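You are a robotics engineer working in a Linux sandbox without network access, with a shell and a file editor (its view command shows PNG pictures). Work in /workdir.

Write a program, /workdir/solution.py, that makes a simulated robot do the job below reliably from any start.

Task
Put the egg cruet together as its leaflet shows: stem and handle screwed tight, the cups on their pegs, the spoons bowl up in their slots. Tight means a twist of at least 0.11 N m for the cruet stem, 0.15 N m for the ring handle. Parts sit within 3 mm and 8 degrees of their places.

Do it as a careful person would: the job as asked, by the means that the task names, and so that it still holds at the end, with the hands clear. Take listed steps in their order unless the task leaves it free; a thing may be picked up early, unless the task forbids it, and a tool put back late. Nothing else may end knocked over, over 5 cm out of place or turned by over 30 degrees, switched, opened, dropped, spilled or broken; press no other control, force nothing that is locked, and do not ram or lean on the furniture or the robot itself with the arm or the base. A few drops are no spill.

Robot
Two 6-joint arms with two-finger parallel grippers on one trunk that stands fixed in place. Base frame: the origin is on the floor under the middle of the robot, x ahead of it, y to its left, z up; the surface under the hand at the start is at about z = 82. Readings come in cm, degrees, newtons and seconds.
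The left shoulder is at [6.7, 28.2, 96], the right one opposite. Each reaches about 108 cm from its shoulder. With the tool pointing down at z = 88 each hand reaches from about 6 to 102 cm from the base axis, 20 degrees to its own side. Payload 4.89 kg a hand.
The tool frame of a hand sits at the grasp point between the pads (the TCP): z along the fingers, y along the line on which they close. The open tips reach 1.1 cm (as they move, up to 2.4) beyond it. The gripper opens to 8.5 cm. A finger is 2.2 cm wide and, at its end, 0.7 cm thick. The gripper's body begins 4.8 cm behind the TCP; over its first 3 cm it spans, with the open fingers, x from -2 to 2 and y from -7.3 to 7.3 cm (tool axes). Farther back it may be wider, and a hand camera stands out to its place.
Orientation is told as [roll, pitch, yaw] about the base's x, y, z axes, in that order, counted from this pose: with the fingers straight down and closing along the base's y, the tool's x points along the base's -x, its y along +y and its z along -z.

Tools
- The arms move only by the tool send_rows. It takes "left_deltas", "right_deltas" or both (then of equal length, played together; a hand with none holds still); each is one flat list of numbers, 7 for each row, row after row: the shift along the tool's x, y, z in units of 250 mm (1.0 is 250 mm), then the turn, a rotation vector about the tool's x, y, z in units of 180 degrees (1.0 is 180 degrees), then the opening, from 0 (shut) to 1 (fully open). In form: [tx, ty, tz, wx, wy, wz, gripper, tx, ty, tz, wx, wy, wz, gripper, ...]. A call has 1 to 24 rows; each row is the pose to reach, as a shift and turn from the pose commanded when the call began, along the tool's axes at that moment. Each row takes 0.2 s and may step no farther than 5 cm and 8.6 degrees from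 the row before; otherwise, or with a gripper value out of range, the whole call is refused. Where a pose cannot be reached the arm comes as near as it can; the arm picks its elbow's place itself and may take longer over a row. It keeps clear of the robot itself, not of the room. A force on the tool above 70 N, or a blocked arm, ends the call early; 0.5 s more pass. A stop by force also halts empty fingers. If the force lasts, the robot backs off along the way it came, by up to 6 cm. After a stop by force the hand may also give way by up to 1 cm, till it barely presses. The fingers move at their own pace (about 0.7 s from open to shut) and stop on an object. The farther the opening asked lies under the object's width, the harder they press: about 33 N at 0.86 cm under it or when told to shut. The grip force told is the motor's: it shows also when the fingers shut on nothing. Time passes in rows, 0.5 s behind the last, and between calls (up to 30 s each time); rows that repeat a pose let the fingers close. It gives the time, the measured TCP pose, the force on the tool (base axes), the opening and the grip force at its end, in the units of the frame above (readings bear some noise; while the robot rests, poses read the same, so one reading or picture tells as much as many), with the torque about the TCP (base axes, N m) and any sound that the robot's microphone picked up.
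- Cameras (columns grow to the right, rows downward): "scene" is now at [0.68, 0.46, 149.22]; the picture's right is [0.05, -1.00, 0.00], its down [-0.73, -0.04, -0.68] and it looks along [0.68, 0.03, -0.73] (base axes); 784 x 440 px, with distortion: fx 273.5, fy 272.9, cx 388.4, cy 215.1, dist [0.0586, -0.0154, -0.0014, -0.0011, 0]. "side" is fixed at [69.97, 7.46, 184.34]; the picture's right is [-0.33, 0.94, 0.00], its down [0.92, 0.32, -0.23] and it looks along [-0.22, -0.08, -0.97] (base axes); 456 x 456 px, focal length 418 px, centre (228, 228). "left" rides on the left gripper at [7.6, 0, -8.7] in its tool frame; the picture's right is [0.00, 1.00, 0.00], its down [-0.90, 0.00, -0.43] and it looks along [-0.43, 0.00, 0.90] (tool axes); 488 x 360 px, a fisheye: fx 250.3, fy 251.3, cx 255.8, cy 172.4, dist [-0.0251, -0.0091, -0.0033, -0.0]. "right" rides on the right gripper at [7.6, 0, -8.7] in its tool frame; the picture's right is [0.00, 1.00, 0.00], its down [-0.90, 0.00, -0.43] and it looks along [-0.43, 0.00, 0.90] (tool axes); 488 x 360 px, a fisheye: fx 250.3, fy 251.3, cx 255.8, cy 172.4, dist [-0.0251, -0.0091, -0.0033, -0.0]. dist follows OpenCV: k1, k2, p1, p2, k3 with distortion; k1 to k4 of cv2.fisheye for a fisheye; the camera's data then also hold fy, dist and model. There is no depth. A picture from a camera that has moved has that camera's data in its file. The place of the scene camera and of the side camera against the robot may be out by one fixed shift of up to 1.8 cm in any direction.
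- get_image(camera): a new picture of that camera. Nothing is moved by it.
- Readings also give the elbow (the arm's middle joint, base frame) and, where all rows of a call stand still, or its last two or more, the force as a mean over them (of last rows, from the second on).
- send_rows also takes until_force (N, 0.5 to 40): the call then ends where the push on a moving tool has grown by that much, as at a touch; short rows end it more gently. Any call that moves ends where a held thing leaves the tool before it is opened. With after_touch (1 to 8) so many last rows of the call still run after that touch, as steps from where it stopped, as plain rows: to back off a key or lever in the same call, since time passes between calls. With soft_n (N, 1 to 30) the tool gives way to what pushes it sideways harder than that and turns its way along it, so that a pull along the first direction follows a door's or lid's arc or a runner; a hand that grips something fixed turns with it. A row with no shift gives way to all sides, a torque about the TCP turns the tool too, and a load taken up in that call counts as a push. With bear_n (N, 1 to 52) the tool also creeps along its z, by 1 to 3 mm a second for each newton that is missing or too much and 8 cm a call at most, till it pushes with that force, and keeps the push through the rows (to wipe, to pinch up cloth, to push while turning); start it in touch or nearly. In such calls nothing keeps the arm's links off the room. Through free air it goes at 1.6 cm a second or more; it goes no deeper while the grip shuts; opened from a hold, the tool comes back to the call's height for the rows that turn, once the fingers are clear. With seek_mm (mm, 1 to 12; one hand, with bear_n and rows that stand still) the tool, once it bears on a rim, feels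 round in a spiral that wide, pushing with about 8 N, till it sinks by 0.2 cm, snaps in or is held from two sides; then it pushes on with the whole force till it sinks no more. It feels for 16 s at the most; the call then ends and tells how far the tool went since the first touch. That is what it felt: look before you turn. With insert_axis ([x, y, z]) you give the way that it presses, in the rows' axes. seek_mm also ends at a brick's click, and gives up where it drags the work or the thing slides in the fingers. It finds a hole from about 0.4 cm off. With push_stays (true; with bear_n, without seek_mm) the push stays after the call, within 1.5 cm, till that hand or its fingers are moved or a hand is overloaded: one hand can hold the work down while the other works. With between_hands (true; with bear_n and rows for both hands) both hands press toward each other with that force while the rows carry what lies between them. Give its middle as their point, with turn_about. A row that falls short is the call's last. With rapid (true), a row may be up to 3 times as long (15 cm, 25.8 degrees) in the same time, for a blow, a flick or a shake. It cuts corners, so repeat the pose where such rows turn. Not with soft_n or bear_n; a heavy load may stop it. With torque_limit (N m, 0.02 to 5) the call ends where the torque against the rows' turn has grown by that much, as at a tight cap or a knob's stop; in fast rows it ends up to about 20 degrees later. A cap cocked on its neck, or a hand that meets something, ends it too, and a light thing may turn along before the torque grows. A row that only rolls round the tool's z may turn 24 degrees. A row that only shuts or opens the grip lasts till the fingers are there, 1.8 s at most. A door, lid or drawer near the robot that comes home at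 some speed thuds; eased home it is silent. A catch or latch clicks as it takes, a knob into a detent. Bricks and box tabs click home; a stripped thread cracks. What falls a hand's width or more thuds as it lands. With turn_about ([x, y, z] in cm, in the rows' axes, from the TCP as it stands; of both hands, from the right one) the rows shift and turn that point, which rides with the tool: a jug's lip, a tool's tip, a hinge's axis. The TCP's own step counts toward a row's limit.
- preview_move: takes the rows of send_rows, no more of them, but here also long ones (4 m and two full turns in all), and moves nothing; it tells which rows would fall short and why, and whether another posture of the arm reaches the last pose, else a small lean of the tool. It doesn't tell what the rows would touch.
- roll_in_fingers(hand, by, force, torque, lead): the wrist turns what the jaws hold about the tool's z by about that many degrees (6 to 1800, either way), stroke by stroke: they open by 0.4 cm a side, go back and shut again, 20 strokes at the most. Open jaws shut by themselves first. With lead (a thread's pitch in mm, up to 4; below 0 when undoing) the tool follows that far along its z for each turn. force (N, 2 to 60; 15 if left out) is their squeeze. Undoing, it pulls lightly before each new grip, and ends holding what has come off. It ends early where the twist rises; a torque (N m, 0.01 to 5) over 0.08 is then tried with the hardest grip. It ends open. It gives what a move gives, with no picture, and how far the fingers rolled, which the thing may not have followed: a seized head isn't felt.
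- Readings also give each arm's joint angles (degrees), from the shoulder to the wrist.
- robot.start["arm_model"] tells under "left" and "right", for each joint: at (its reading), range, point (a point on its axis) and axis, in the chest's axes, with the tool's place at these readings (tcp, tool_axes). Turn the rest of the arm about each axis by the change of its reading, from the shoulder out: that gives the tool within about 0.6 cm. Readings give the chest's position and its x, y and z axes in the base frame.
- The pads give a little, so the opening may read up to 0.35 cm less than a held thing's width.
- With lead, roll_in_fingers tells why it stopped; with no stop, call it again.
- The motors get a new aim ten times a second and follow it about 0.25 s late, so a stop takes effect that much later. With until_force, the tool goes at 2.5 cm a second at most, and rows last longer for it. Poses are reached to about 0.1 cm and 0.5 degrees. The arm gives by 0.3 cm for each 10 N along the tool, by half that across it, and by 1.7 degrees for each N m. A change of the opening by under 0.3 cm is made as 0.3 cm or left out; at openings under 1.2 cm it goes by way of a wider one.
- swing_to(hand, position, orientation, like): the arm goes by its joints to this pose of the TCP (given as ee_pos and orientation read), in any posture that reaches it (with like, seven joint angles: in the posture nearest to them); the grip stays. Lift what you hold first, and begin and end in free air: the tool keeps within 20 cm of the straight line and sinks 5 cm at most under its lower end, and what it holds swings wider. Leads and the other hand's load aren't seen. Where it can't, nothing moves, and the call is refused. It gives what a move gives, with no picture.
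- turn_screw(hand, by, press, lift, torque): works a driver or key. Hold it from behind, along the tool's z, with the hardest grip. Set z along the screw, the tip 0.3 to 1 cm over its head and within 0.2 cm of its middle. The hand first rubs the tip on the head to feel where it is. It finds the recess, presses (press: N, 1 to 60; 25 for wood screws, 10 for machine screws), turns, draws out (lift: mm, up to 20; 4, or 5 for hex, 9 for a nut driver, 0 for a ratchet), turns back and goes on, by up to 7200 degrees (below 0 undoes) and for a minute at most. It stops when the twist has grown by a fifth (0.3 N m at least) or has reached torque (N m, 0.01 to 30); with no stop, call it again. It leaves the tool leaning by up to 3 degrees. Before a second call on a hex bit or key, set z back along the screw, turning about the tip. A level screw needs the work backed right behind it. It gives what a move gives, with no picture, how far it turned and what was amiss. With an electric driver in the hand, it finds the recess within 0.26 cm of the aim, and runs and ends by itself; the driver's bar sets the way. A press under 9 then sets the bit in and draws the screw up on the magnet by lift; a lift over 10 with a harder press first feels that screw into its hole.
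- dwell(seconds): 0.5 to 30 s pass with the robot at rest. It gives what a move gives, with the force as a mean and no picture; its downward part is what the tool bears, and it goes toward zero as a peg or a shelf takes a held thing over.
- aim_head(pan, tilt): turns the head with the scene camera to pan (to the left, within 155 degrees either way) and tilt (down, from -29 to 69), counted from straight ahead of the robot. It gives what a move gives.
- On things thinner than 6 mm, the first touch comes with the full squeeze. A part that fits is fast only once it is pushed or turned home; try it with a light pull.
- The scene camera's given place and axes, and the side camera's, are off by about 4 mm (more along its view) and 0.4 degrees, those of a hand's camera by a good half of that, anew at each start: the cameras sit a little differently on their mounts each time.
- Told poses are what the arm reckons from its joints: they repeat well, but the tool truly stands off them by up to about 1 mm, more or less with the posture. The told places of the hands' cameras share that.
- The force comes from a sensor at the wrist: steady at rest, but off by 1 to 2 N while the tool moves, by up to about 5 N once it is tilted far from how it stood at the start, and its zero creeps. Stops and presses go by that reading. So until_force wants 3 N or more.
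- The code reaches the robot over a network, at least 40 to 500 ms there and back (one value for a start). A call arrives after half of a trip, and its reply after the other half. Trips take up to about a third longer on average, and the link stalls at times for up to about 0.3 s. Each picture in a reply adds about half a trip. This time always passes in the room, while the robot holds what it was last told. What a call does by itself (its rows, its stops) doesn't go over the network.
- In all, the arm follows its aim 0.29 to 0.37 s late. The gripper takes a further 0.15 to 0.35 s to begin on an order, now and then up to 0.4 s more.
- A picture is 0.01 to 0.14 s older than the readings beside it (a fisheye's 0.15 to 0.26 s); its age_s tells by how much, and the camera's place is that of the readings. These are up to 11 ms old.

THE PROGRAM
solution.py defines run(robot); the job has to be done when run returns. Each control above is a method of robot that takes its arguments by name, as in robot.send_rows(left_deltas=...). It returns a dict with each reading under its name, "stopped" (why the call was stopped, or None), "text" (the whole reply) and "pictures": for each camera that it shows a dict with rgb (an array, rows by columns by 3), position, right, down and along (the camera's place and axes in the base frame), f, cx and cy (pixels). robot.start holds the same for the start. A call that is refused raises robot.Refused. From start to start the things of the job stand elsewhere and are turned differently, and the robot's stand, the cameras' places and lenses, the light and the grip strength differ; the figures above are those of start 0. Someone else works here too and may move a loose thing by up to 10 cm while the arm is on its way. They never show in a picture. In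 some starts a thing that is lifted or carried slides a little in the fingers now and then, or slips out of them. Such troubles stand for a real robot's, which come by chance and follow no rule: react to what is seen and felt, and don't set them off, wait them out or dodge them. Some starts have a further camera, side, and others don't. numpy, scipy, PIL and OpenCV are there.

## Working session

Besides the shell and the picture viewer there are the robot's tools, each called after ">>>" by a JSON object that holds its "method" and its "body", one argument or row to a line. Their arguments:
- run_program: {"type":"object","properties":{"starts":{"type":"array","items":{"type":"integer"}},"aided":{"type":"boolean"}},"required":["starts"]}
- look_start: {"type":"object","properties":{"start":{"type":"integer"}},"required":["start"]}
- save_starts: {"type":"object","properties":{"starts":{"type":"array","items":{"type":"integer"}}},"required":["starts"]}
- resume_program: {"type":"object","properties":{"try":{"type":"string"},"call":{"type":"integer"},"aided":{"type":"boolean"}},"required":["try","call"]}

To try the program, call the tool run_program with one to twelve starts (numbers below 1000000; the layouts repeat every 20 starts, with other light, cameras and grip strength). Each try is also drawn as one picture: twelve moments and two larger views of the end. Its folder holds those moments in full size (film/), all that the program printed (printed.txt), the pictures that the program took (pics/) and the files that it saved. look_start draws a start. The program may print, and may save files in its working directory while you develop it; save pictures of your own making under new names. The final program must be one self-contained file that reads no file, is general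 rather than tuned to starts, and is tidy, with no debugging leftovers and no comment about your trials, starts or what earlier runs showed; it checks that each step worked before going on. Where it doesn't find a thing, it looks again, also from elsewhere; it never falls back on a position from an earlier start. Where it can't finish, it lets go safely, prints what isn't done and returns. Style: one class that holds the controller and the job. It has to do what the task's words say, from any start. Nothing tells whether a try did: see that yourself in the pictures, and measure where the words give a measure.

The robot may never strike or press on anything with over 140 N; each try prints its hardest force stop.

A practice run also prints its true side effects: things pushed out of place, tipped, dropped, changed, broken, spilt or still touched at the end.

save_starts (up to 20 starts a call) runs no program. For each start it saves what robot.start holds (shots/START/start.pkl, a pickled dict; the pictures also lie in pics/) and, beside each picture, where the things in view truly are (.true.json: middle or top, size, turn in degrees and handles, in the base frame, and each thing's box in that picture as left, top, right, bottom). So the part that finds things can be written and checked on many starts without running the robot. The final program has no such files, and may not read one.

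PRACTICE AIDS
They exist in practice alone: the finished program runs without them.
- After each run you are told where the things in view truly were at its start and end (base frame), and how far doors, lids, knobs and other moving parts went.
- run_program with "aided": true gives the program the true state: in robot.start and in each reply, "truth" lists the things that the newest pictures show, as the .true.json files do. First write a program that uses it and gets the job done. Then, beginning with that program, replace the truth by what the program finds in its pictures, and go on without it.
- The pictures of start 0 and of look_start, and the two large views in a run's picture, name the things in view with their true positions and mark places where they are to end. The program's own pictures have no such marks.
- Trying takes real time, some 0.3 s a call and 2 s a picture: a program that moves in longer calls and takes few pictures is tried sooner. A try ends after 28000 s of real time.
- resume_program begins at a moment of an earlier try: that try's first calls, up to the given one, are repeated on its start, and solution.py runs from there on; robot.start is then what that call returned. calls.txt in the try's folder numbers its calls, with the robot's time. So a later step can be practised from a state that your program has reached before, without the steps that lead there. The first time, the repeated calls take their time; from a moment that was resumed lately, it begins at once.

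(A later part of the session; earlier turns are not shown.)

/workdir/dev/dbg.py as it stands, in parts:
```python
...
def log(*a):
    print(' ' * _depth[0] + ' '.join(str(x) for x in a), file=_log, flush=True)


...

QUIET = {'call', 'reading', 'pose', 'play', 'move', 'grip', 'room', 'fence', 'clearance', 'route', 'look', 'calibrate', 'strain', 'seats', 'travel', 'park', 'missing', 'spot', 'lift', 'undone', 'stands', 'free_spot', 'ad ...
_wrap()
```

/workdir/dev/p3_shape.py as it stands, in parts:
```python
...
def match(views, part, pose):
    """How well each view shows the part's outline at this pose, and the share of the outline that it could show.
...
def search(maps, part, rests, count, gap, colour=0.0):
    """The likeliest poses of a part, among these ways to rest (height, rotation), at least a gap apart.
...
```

>>> {"method": "run_program", "body": {
  "starts": [80,82,84,89,90,92,94,96,97,99],
  "aided": true
}}

```text
start 80: the program ran to its end; ended at 867 s after 371 calls; force stops 0; side effects: none; picture: runs/017_start80/film.png
truly, at the start (base frame, cm): plated egg cup middle [66.6, -19.1, 85.6], turned -89.0 degrees; plated egg cup middle [66.7, -26.7, 85.6], turned -89.0 degrees; plated egg cup middle [63.1, -40.5, 84.6], turned -68.0 degrees; plated egg cup middle [60.6, -19.2, 85.6], turned -89.0 degrees; plated egg cup middle [66.3, -32.8, 85.6], turned 174.0 degrees; plated egg cup middle [60.8, -34.4, 85.6], turned -89.0 degrees; slotted spoon plate middle [54.9, 15.3, 83.7], turned -84.0 degrees; gilt collar middle [57.9, 33.5, 83.6], turned 67.0 degrees; egg spoon middle [61.8, 34.3, 88.6], turned -84.0 degrees; egg spoon middle [62.2, 30.3, 88.6], turned -84.0 degrees; egg spoon middle [62.6, 26.4, 88.6],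 turned -84.0 degrees; egg spoon middle [63.0, 22.4, 88.6], turned -84.0 degrees; egg spoon middle [63.4, 18.4, 88.6], turned -84.0 degrees; egg spoon middle [63.8, 14.4, 88.6], turned -84.0 degrees; cruet stem middle [52.2, 34.4, 88.6], turned -84.0 degrees; ring handle middle [58.4, 24.6, 83.6], turned -85.0 degrees
truly, at the end (base frame, cm): plated egg cup middle [58.6, 6.9, 86.0], turned -162.0 degrees; plated egg cup middle [53.0, -3.4, 86.0], turned 136.0 degrees; plated egg cup middle [64.7, -3.1, 86.0], turned -111.0 degrees; plated egg cup middle [52.8, 3.3, 86.0], turned -119.0 degrees; plated egg cup middle [58.9, -6.6, 86.0], turned 119.0 degrees; plated egg cup middle [64.6, 3.6, 86.0], turned -74.0 degrees; slotted spoon plate middle [58.8, 0.1, 92.9], turned -149.0 degrees; gilt collar middle [58.8, 0.1, 94.4], turned -49.0 degrees; egg spoon middle [61.8, 34.3, 88.6], turned -84.0 degrees; egg spoon middle [62.2, 30.3, 88.6], turned -84.0 degrees; egg spoon middle [62.6, 26.4, 88.6], turned -84.0 degrees; egg spoon middle [63.0, 22.4, 88.6], turned -84.0 degrees; egg spoon middle [63.4, 18.4, 88.6], turned -84.0 degrees; egg spoon middle [63.8, 14.4, 88.6], turned -84.0 degrees; cruet stem middle [58.8, 0.1, 90.4], turned -173.0 degrees; ring handle middle [58.8, 0.1, 98.2], turned -14.0 degrees
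Setback: the handle does not come tight
Setback: the handle is not where it was
Setback: no way to take the handle
Setback: no way to take the handle
Setback: no way to take the handle
Setback: no way to take the handle
undone handle t 866.5

start 82: the program ran to its end; ended at 1350 s after 530 calls; force stops 0; side effects: none; picture: runs/017_start82/film.png
truly, at the start (base frame, cm): plated egg cup middle [73.7, -29.7, 85.6], turned -86.0 degrees; plated egg cup middle [74.3, -37.3, 85.6], turned -86.0 degrees; plated egg cup middle [68.4, -52.2, 84.6], turned -164.0 degrees; plated egg cup middle [67.8, -30.2, 85.6], turned -86.0 degrees; plated egg cup middle [67.5, -38.1, 85.6], turned 87.0 degrees; plated egg cup middle [62.5, -47.6, 83.9], turned -56.0 degrees; slotted spoon plate middle [61.7, 3.5, 83.7], turned 177.0 degrees; gilt collar middle [59.8, 18.9, 83.6], turned 143.0 degrees; egg spoon middle [66.5, 23.7, 88.6], turned -82.0 degrees; egg spoon middle [67.1, 19.7, 88.6], turned -82.0 degrees; egg spoon middle [67.6, 15.8, 88.6], turned -82.0 degrees; egg spoon middle [68.1, 11.8, 88.6], turned -82.0 degrees; egg spoon middle [68.7, 7.8, 88.6], turned -82.0 degrees; egg spoon middle [69.2, 3.9, 88.6], turned -82.0 degrees; cruet stem middle [57.0, 23.4, 88.6], turned -82.0 degrees; ring handle middle [58.4, 13.0, 85.8], turned -82.0 degrees
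truly, at the end (base frame, cm): plated egg cup middle [62.1, -17.0, 86.0], turned -82.0 degrees; plated egg cup middle [68.3, -20.0, 86.0], turned -126.0 degrees; plated egg cup middle [73.9, -16.2, 86.0], turned -143.0 degrees; plated egg cup middle [61.7, -10.2, 86.0], turned -97.0 degrees; plated egg cup middle [67.3, -6.5, 86.0], turned 154.0 degrees; plated egg cup middle [73.4, -9.3, 86.0], turned -74.0 degrees; slotted spoon plate middle [67.8, -13.2, 92.9], turned 154.0 degrees; gilt collar middle [67.8, -13.2, 94.4], turned 162.0 degrees; egg spoon middle [71.5, -13.0, 91.0], turned 94.0 degrees; egg spoon middle [69.4, -9.8, 91.0], turned 159.0 degrees; egg spoon middle [66.1, -16.5, 91.0], turned -19.0 degrees; egg spoon middle [64.0, -13.4, 91.0], turned -90.0 degrees; egg spoon middle [69.8, -16.3, 91.0], turned 32.0 degrees; egg spoon middle [65.7, -10.0, 91.0], turned -152.0 degrees; cruet stem middle [67.7, -13.2, 90.4], turned -111.0 degrees; ring handle middle [67.7, -13.2, 98.0], turned -137.0 degrees
Setback: no way to take the handle
Setback: no way to take the handle
Setback: no way to take the handle
Setback: no way to take the handle
undone None t 1349.4

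start 84: the program ran to its end; ended at 795 s after 325 calls; force stops 0; side effects: none; picture: runs/017_start84/film.png
truly, at the start (base frame, cm): plated egg cup middle [67.9, -28.3, 85.6], turned -97.0 degrees; plated egg cup middle [59.6, -41.6, 85.6], turned 20.0 degrees; plated egg cup middle [66.1, -43.4, 85.6], turned -97.0 degrees; plated egg cup middle [62.0, -27.6, 85.6], turned -97.0 degrees; plated egg cup middle [63.8, -35.3, 85.6], turned -156.0 degrees; plated egg cup middle [64.6, -48.9, 84.6], turned 85.0 degrees; slotted spoon plate middle [59.7, 11.3, 83.7], turned 155.0 degrees; gilt collar middle [68.6, 14.7, 83.6], turned -5.0 degrees; egg spoon middle [72.6, 25.4, 88.6], turned -97.0 degrees; egg spoon middle [72.1, 21.4, 88.6], turned -97.0 degrees; egg spoon middle [71.6, 17.5, 88.6], turned -97.0 degrees; egg spoon middle [71.1, 13.5, 88.6], turned -97.0 degrees; egg spoon middle [70.7, 9.5, 88.6], turned -97.0 degrees; egg spoon middle [70.2, 5.6, 88.6], turned -97.0 degrees; cruet stem middle [63.3, 27.5, 88.6], turned -97.0 degrees; ring handle middle [68.7, 26.5, 83.6], turned 15.0 degrees
truly, at the end (base frame, cm): plated egg cup middle [64.4, -17.5, 86.0], turned -151.0 degrees; plated egg cup middle [60.0, -6.6, 86.0], turned -16.0 degrees; plated egg cup middle [66.3, -4.1, 86.0], turned -89.0 degrees; plated egg cup middle [59.1, -13.4, 86.0], turned -62.0 degrees; plated egg cup middle [70.7, -15.1, 86.0], turned 151.0 degrees; plated egg cup middle [71.7, -8.3, 86.0], turned 101.0 degrees; slotted spoon plate middle [65.4, -10.8, 92.9], turned -149.0 degrees; gilt collar middle [65.3, -10.9, 94.4], turned 53.0 degrees; egg spoon middle [72.6, 25.4, 88.6], turned -97.0 degrees; egg spoon middle [72.1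, 21.4, 88.6], turned -97.0 degrees; egg spoon middle [71.6, 17.5, 88.6], turned -97.0 degrees; egg spoon middle [71.1, 13.5, 88.6], turned -97.0 degrees; egg spoon middle [70.7, 9.5, 88.6], turned -97.0 degrees; egg spoon middle [70.2, 5.6, 88.6], turned -97.0 degrees; cruet stem middle [65.4, -10.9, 90.4], turned -136.0 degrees; ring handle middle [68.7, 26.5, 83.6], turned 15.0 degrees
Setback: no way to take the handle
Setback: no way to take the handle
Setback: no way to take the handle
Setback: no way to take the handle
Setback: no way to take the handle
Setback: no way to take the handle
undone handle t 794.7

start 89: the program ran to its end; ended at 1513 s after 664 calls; force stops 0; side effects: none; picture: runs/017_start89/film.png
truly, at the start (base frame, cm): plated egg cup middle [71.3, -21.7, 85.6], turned -83.0 degrees; plated egg cup middle [72.2, -29.3, 85.6], turned -83.0 degrees; plated egg cup middle [60.5, -31.2, 83.9], turned 96.0 degrees; plated egg cup middle [65.4, -22.4, 85.6], turned -83.0 degrees; plated egg cup middle [70.0, -44.2, 84.6], turned -45.0 degrees; plated egg cup middle [71.4, -36.5, 85.6], turned -10.0 degrees; slotted spoon plate middle [56.7, 12.5, 83.7], turned -83.0 degrees; gilt collar middle [59.3, 24.5, 83.6], turned -70.0 degrees; egg spoon middle [63.3, 31.6, 88.6], turned -83.0 degrees; egg spoon middle [63.7, 27.6, 88.6], turned -83.0 degrees; egg spoon middle [64.2, 23.7, 88.6], turned -83.0 degrees; egg spoon middle [64.7, 19.7, 88.6], turned -83.0 degrees; egg spoon middle [65.1, 15.7, 88.6], turned -83.0 degrees; egg spoon middle [65.6, 11.8, 88.6], turned -83.0 degrees; cruet stem middle [53.7, 31.5, 88.6], turned -83.0 degrees; ring handle middle [54.9, 21.1, 85.8], turned -83.0 degrees
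truly, at the end (base frame, cm): plated egg cup middle [59.1, -9.5, 86.0], turned -48.0 degrees; plated egg cup middle [58.3, -2.8, 86.0], turned -150.0 degrees; plated egg cup middle [70.1, -1.5, 86.0], turned 75.0 degrees; plated egg cup middle [65.4, -12.3, 86.0], turned -121.0 degrees; plated egg cup middle [70.9, -8.2, 86.0], turned -25.0 degrees; plated egg cup middle [63.8, 1.3, 86.0], turned 41.0 degrees; slotted spoon plate middle [64.6, -5.5, 92.9], turned -84.0 degrees; gilt collar middle [64.6, -5.4, 94.4], turned -79.0 degrees; egg spoon middle [63.1, -8.8, 91.0], turned -25.0 degrees; egg spoon middle [62.3, -2.4, 91.0], turned -141.0 degrees; egg spoon middle [47.8, -10.5, 82.2], turned 49.0 degrees; egg spoon middle [66.1, -2.0, 91.0], turned 153.0 degrees; egg spoon middle [60.9, -5.8, 91.0], turned -87.0 degrees; egg spoon middle [66.9, -8.4, 91.0], turned 35.0 degrees; cruet stem middle [64.6, -5.5, 90.4], turned -107.0 degrees; ring handle middle [64.6, -5.5, 98.0], turned -92.0 degrees
Setback: the spoon does not go onto its seat
Setback: the spoon is not where it was
Setback: the spoon does not go onto its seat
Setback: no way to take the spoon
Setback: no way to take the spoon
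Setback: no way to take the spoon
undone spoon t 1512.5

start 90: the program ran to its end; ended at 862 s after 346 calls; force stops 0; side effects: none; picture: runs/017_start90/film.png
truly, at the start (base frame, cm): plated egg cup middle [65.6, -36.4, 85.6], turned -91.0 degrees; plated egg cup middle [65.5, -42.7, 85.6], turned -6.0 degrees; plated egg cup middle [65.3, -51.6, 85.6], turned -91.0 degrees; plated egg cup middle [59.6, -36.3, 85.6], turned -91.0 degrees; plated egg cup middle [55.8, -57.9, 84.6], turned -106.0 degrees; plated egg cup middle [52.0, -44.3, 83.9], turned 81.0 degrees; slotted spoon plate middle [53.1, -0.6, 83.7], turned -94.0 degrees; gilt collar middle [59.5, 10.2, 83.6], turned -127.0 degrees; egg spoon middle [63.2, 16.9, 88.6], turned -94.0 degrees; egg spoon middle [62.9, 12.9, 88.6], turned -94.0 degrees; egg spoon middle [62.6, 8.9, 88.6], turned -94.0 degrees; egg spoon middle [62.4, 4.9, 88.6], turned -94.0 degrees; egg spoon middle [62.1, 0.9, 88.6], turned -94.0 degrees; egg spoon middle [61.8, -3.0, 88.6], turned -94.0 degrees; cruet stem middle [53.8, 18.6, 88.6], turned -94.0 degrees; ring handle middle [53.1, 8.1, 85.8], turned -94.0 degrees
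truly, at the end (base frame, cm): plated egg cup middle [60.6, -26.3, 86.0], turned -165.0 degrees; plated egg cup middle [55.0, -15.9, 86.0], turned -46.0 degrees; plated egg cup middle [61.0, -12.6, 86.0], turned -29.0 degrees; plated egg cup middle [54.7, -22.7, 86.0], turned -59.0 degrees; plated egg cup middle [66.6, -23.0, 86.0], turned -74.0 degrees; plated egg cup middle [66.7, -16.2, 86.0], turned 49.0 degrees; slotted spoon plate middle [60.8, -19.5, 92.9], turned -79.0 degrees; gilt collar middle [60.7, -19.5, 94.4], turned -158.0 degrees; egg spoon middle [63.2, 16.9, 88.6], turned -94.0 degrees; egg spoon middle [62.9, 12.9, 88.6], turned -94.0 degrees; egg spoon middle [62.6, 8.9, 88.6], turned -94.0 degrees; egg spoon middle [62.4, 4.9, 88.6], turned -94.0 degrees; egg spoon middle [62.1, 0.9, 88.6], turned -94.0 degrees; egg spoon middle [61.8, -3.0, 88.6], turned -94.0 degrees; cruet stem middle [60.8, -19.5, 90.4], turned -126.0 degrees; ring handle middle [53.1, 8.1, 85.8], turned -94.0 degrees
Setback: no way to take the handle
Setback: no way to take the handle
Setback: no way to take the handle
Setback: no way to take the handle
Setback: no way to take the handle
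Setback: no way to take the handle
undone handle t 862.1

start 92: the program ran to its end; ended at 994 s after 380 calls; force stops 0; side effects: none; picture: runs/017_start92/film.png
truly, at the start (base frame, cm): plated egg cup middle [67.3, -19.9, 85.6], turned 101.0 degrees; plated egg cup middle [66.9, -41.3, 84.6], turned -92.0 degrees; plated egg cup middle [75.1, -33.7, 85.6], turned -81.0 degrees; plated egg cup middle [74.6, -24.9, 85.6], turned -168.0 degrees; plated egg cup middle [68.1, -27.1, 85.6], turned -81.0 degrees; plated egg cup middle [69.2, -34.6, 85.6], turned -81.0 degrees; slotted spoon plate middle [60.5, 15.3, 83.7], turned -85.0 degrees; gilt collar middle [62.9, 27.0, 83.6], turned -134.0 degrees; egg spoon middle [67.5, 34.3, 88.6], turned -85.0 degrees; egg spoon middle [67.9, 30.3, 88.6], turned -85.0 degrees; egg spoon middle [68.3, 26.3, 88.6], turned -85.0 degrees; egg spoon middle [68.6, 22.3, 88.6], turned -85.0 degrees; egg spoon middle [69.0, 18.3, 88.6], turned -85.0 degrees; egg spoon middle [69.4, 14.3, 88.6], turned -85.0 degrees; cruet stem middle [58.0, 34.4, 88.6], turned -85.0 degrees; ring handle middle [57.3, 25.4, 83.6], turned -50.0 degrees
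truly, at the end (base frame, cm): plated egg cup middle [67.1, 1.6, 86.0], turned 77.0 degrees; plated egg cup middle [76.2, -5.7, 86.0], turned -112.0 degrees; plated egg cup middle [73.7, 0.6, 86.0], turned -86.0 degrees; plated egg cup middle [62.8, -3.6, 86.0], turned 165.0 degrees; plated egg cup middle [65.2, -9.9, 86.0], turned -152.0 degrees; plated egg cup middle [72.0, -11.0, 86.0], turned -117.0 degrees; slotted spoon plate middle [69.5, -4.7, 92.9], turned -133.0 degrees; gilt collar middle [69.5, -4.7, 94.4], turned 114.0 degrees; egg spoon middle [67.5, 34.3, 88.6], turned -85.0 degrees; egg spoon middle [67.9, 30.3, 88.6], turned -85.0 degrees; egg spoon middle [68.3, 26.3, 88.6], turned -85.0 degrees; egg spoon middle [68.6, 22.3, 88.6], turned -85.0 degrees; egg spoon middle [69.0, 18.3, 88.6], turned -85.0 degrees; egg spoon middle [69.4, 14.3, 88.6], turned -85.0 degrees; cruet stem middle [69.5, -4.7, 90.4], turned -152.0 degrees; ring handle middle [69.5, -4.7, 98.2], turned 101.0 degrees
Setback: the handle does not come tight
Setback: the handle is not where it was
Setback: no way to take the handle
Setback: no way to take the handle
Setback: no way to take the handle
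Setback: no way to take the handle
undone handle t 993.8

start 94: the program ran to its end; ended at 1130 s after 417 calls; force stops 0; side effects: none; picture: runs/017_start94/film.png
truly, at the start (base frame, cm): plated egg cup middle [81.5, -24.4, 85.6], turned -95.0 degrees; plated egg cup middle [80.4, -29.9, 85.6], turned -99.0 degrees; plated egg cup middle [80.1, -39.5, 85.6], turned -95.0 degrees; plated egg cup middle [75.5, -23.8, 85.6], turned -95.0 degrees; plated egg cup middle [74.8, -31.4, 85.6], turned -95.0 degrees; plated egg cup middle [75.2, -45.4, 84.6], turned -71.0 degrees; slotted spoon plate middle [74.2, 12.1, 83.7], turned -95.0 degrees; gilt collar middle [81.5, 21.9, 83.6], turned -97.0 degrees; egg spoon middle [84.6, 29.4, 88.6], turned -95.0 degrees; egg spoon middle [84.2, 25.5, 88.6], turned -95.0 degrees; egg spoon middle [83.9, 21.5, 88.6], turned -95.0 degrees; egg spoon middle [83.5, 17.5, 88.6], turned -95.0 degrees; egg spoon middle [83.2, 13.5, 88.6], turned -95.0 degrees; egg spoon middle [82.8, 9.5, 88.6], turned -95.0 degrees; cruet stem middle [75.2, 31.3, 88.6], turned -95.0 degrees; ring handle middle [76.0, 20.9, 83.6], turned 50.0 degrees
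truly, at the end (base frame, cm): plated egg cup middle [75.6, -10.9, 86.0], turned 155.0 degrees; plated egg cup middle [78.3, 5.3, 84.5], turned -164.0 degrees; plated egg cup middle [83.3, -2.8, 85.3], turned -84.0 degrees; plated egg cup middle [72.3, -3.3, 84.5], turned -110.0 degrees; plated egg cup middle [81.5, -14.2, 86.0], turned -157.0 degrees; plated egg cup middle [84.2, -11.0, 85.3], turned -111.0 degrees; slotted spoon plate middle [81.4, -7.4, 92.9], turned 170.0 degrees; gilt collar middle [81.4, -7.4, 94.4], turned -146.0 degrees; egg spoon middle [84.6, 29.5, 88.6], turned -95.0 degrees; egg spoon middle [84.2, 25.5, 88.6], turned -95.0 degrees; egg spoon middle [83.9, 21.5, 88.6], turned -95.0 degrees; egg spoon middle [83.5, 17.5, 88.6], turned -95.0 degrees; egg spoon middle [83.2, 13.5, 88.6], turned -95.0 degrees; egg spoon middle [82.8, 9.5, 88.6], turned -95.0 degrees; cruet stem middle [81.4, -7.4, 90.4], turned 180.0 degrees; ring handle middle [81.4, -7.4, 98.2], turned 51.0 degrees
Setback: the handle does not come tight
Setback: the handle is not where it was
Setback: no way to take the handle
Setback: no way to take the handle
Setback: no way to take the handle
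Setback: no way to take the handle
undone handle t 1129.4

start 96: the program ran to its end; ended at 544 s after 264 calls; force stops 0; side effects: none; picture: runs/017_start96/film.png
truly, at the start (base frame, cm): plated egg cup middle [53.2, -61.6, 84.6], turned 113.0 degrees; plated egg cup middle [62.5, -47.8, 85.6], turned -93.0 degrees; plated egg cup middle [62.0, -55.4, 85.6], turned -93.0 degrees; plated egg cup middle [64.2, -40.2, 85.6], turned -147.0 degrees; plated egg cup middle [56.5, -47.4, 85.6], turned -93.0 degrees; plated egg cup middle [56.1, -55.0, 85.6], turned -93.0 degrees; slotted spoon plate middle [53.6, -4.3, 83.7], turned -96.0 degrees; gilt collar middle [60.0, 12.2, 83.6], turned -117.0 degrees; egg spoon middle [64.2, 13.0, 88.6], turned -96.0 degrees; egg spoon middle [63.8, 9.0, 88.6], turned -96.0 degrees; egg spoon middle [63.4, 5.0, 88.6], turned -96.0 degrees; egg spoon middle [63.0, 1.0, 88.6], turned -96.0 degrees; egg spoon middle [62.6, -3.0, 88.6], turned -96.0 degrees; egg spoon middle [62.2, -6.9, 88.6], turned -96.0 degrees; cruet stem middle [54.8, 14.9, 88.6], turned -96.0 degrees; ring handle middle [55.7, 3.7, 83.6], turned 29.0 degrees
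truly, at the end (base frame, cm): plated egg cup middle [65.2, -20.2, 86.0], turned 155.0 degrees; plated egg cup middle [53.6, -19.4, 86.0], turned -113.0 degrees; plated egg cup middle [64.9, -27.0, 86.0], turned -78.0 degrees; plated egg cup middle [53.2, -26.2, 86.0], turned -136.0 degrees; plated egg cup middle [58.8, -30.0, 86.0], turned -172.0 degrees; plated egg cup middle [59.7, -16.4, 86.0], turned -66.0 degrees; slotted spoon plate middle [59.3, -23.2, 92.9], turned -94.0 degrees; gilt collar middle [59.2, -23.2, 94.4], turned -150.0 degrees; egg spoon middle [64.2, 13.0, 88.6], turned -96.0 degrees; egg spoon middle [63.8, 9.0, 88.6], turned -96.0 degrees; egg spoon middle [63.4, 5.0, 88.6], turned -96.0 degrees; egg spoon middle [63.0, 1.0, 88.6], turned -96.0 degrees; egg spoon middle [62.6, -3.0, 88.6], turned -96.0 degrees; egg spoon middle [62.2, -6.9, 88.6], turned -96.0 degrees; cruet stem middle [59.2, -23.2, 90.4], turned -129.0 degrees; ring handle middle [39.3, -21.9, 82.7], turned -58.0 degrees
Setback: the right hand fell short
Setback: the right hand fell short
Setback: the right hand fell short
Setback: the right hand fell short
Setback: the right hand fell short
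Setback: the right hand fell short
undone handle t 543.6

start 97: the program ran to its end; ended at 723 s after 297 calls; force stops 0; side effects: none; picture: runs/017_start97/film.png
truly, at the start (base frame, cm): plated egg cup middle [75.4, -22.0, 85.6], turned -84.0 degrees; plated egg cup middle [76.2, -29.6, 85.6], turned -84.0 degrees; plated egg cup middle [72.3, -44.4, 84.6], turned -104.0 degrees; plated egg cup middle [69.4, -22.7, 85.6], turned -84.0 degrees; plated egg cup middle [68.4, -30.6, 85.6], turned -167.0 degrees; plated egg cup middle [71.0, -37.8, 85.6], turned -84.0 degrees; slotted spoon plate middle [59.6, 11.7, 83.7], turned -83.0 degrees; gilt collar middle [60.3, 26.8, 83.6], turned -61.0 degrees; egg spoon middle [66.0, 30.9, 88.6], turned -83.0 degrees; egg spoon middle [66.6, 26.9, 88.6], turned -83.0 degrees; egg spoon middle [67.1, 22.9, 88.6], turned -83.0 degrees; egg spoon middle [67.6, 19.0, 88.6], turned -83.0 degrees; egg spoon middle [68.1, 15.0, 88.6], turned -83.0 degrees; egg spoon middle [68.6, 11.0, 88.6], turned -83.0 degrees; cruet stem middle [56.5, 30.6, 88.6], turned -83.0 degrees; ring handle middle [57.8, 20.2, 85.8], turned -83.0 degrees
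truly, at the end (base frame, cm): plated egg cup middle [63.2, -9.5, 86.0], turned -63.0 degrees; plated egg cup middle [62.7, -2.7, 86.0], turned -124.0 degrees; plated egg cup middle [74.3, -1.8, 86.0], turned -80.0 degrees; plated egg cup middle [69.3, -12.4, 86.0], turned -152.0 degrees; plated egg cup middle [68.3, 1.1, 86.0], turned -116.0 degrees; plated egg cup middle [74.9, -8.5, 86.0], turned -48.0 degrees; slotted spoon plate middle [68.8, -5.7, 92.9], turned -85.0 degrees; gilt collar middle [68.8, -5.6, 94.4], turned -24.0 degrees; egg spoon middle [66.0, 30.9, 88.6], turned -83.0 degrees; egg spoon middle [66.6, 26.9, 88.6], turned -83.0 degrees; egg spoon middle [67.1, 22.9, 88.6], turned -83.0 degrees; egg spoon middle [67.6, 19.0, 88.6], turned -83.0 degrees; egg spoon middle [68.1, 15.0, 88.6], turned -83.0 degrees; egg spoon middle [68.6, 11.0, 88.6], turned -83.0 degrees; cruet stem middle [68.8, -5.6, 90.4], turned -108.0 degrees; ring handle middle [57.8, 20.2, 85.8], turned -83.0 degrees
Setback: no way to take the handle
Setback: no way to take the handle
Setback: no way to take the handle
Setback: no way to take the handle
Setback: no way to take the handle
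Setback: no way to take the handle
undone handle t 722.8

start 99: the program ran to its end; ended at 1308 s after 463 calls; force stops 1, the hardest at 73 N; side effects: none; picture: runs/017_start99/film.png
truly, at the start (base frame, cm): plated egg cup middle [73.9, -17.6, 85.6], turned -84.0 degrees; plated egg cup middle [74.7, -25.2, 85.6], turned -84.0 degrees; plated egg cup middle [75.5, -32.7, 85.6], turned -84.0 degrees; plated egg cup middle [66.5, -22.9, 85.6], turned 58.0 degrees; plated egg cup middle [69.0, -29.6, 85.6], turned -108.0 degrees; plated egg cup middle [72.7, -39.7, 84.6], turned 41.0 degrees; slotted spoon plate middle [59.1, 17.1, 83.7], turned -85.0 degrees; gilt collar middle [59.8, 25.7, 83.6], turned -47.0 degrees; egg spoon middle [66.2, 36.0, 88.6], turned -85.0 degrees; egg spoon middle [66.6, 32.0, 88.6], turned -85.0 degrees; egg spoon middle [66.9, 28.1, 88.6], turned -85.0 degrees; egg spoon middle [67.3, 24.1, 88.6], turned -85.0 degrees; egg spoon middle [67.7, 20.1, 88.6], turned -85.0 degrees; egg spoon middle [68.0, 16.1, 88.6], turned -85.0 degrees; cruet stem middle [56.6, 36.1, 88.6], turned -85.0 degrees; ring handle middle [61.9, 30.8, 83.6], turned 61.0 degrees
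truly, at the end (base frame, cm): plated egg cup middle [60.6, 2.9, 86.0], turned -100.0 degrees; plated egg cup middle [74.0, -4.7, 86.0], turned 110.0 degrees; plated egg cup middle [61.8, -5.4, 86.0], turned -56.0 degrees; plated egg cup middle [66.7, 5.7, 86.0], turned 175.0 degrees; plated egg cup middle [45.5, -2.8, 84.6], turned -76.0 degrees; plated egg cup middle [68.0, -8.1, 86.0], turned 19.0 degrees; slotted spoon plate middle [59.1, 17.1, 83.7], turned -85.0 degrees; gilt collar middle [59.8, 25.7, 83.6], turned -47.0 degrees; egg spoon middle [66.2, 36.0, 88.6], turned -85.0 degrees; egg spoon middle [66.6, 32.0, 88.6], turned -85.0 degrees; egg spoon middle [66.9, 28.1, 88.6], turned -85.0 degrees; egg spoon middle [67.3, 24.1, 88.6], turned -85.0 degrees; egg spoon middle [67.7, 20.1, 88.6], turned -85.0 degrees; egg spoon middle [68.0, 16.1, 88.6], turned -85.0 degrees; cruet stem middle [67.1, 0.8, 90.4], turned -135.0 degrees; ring handle middle [61.9, 30.8, 83.6], turned 61.0 degrees
Setback: the cup does not go onto its seat
Setback: the cup is not where it was
Setback: the cup does not go onto its seat
Setback: the cup does not go onto its seat
Setback: the cup is not where it was
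Setback: the cup is not where it was
undone cup t 1308.1
```

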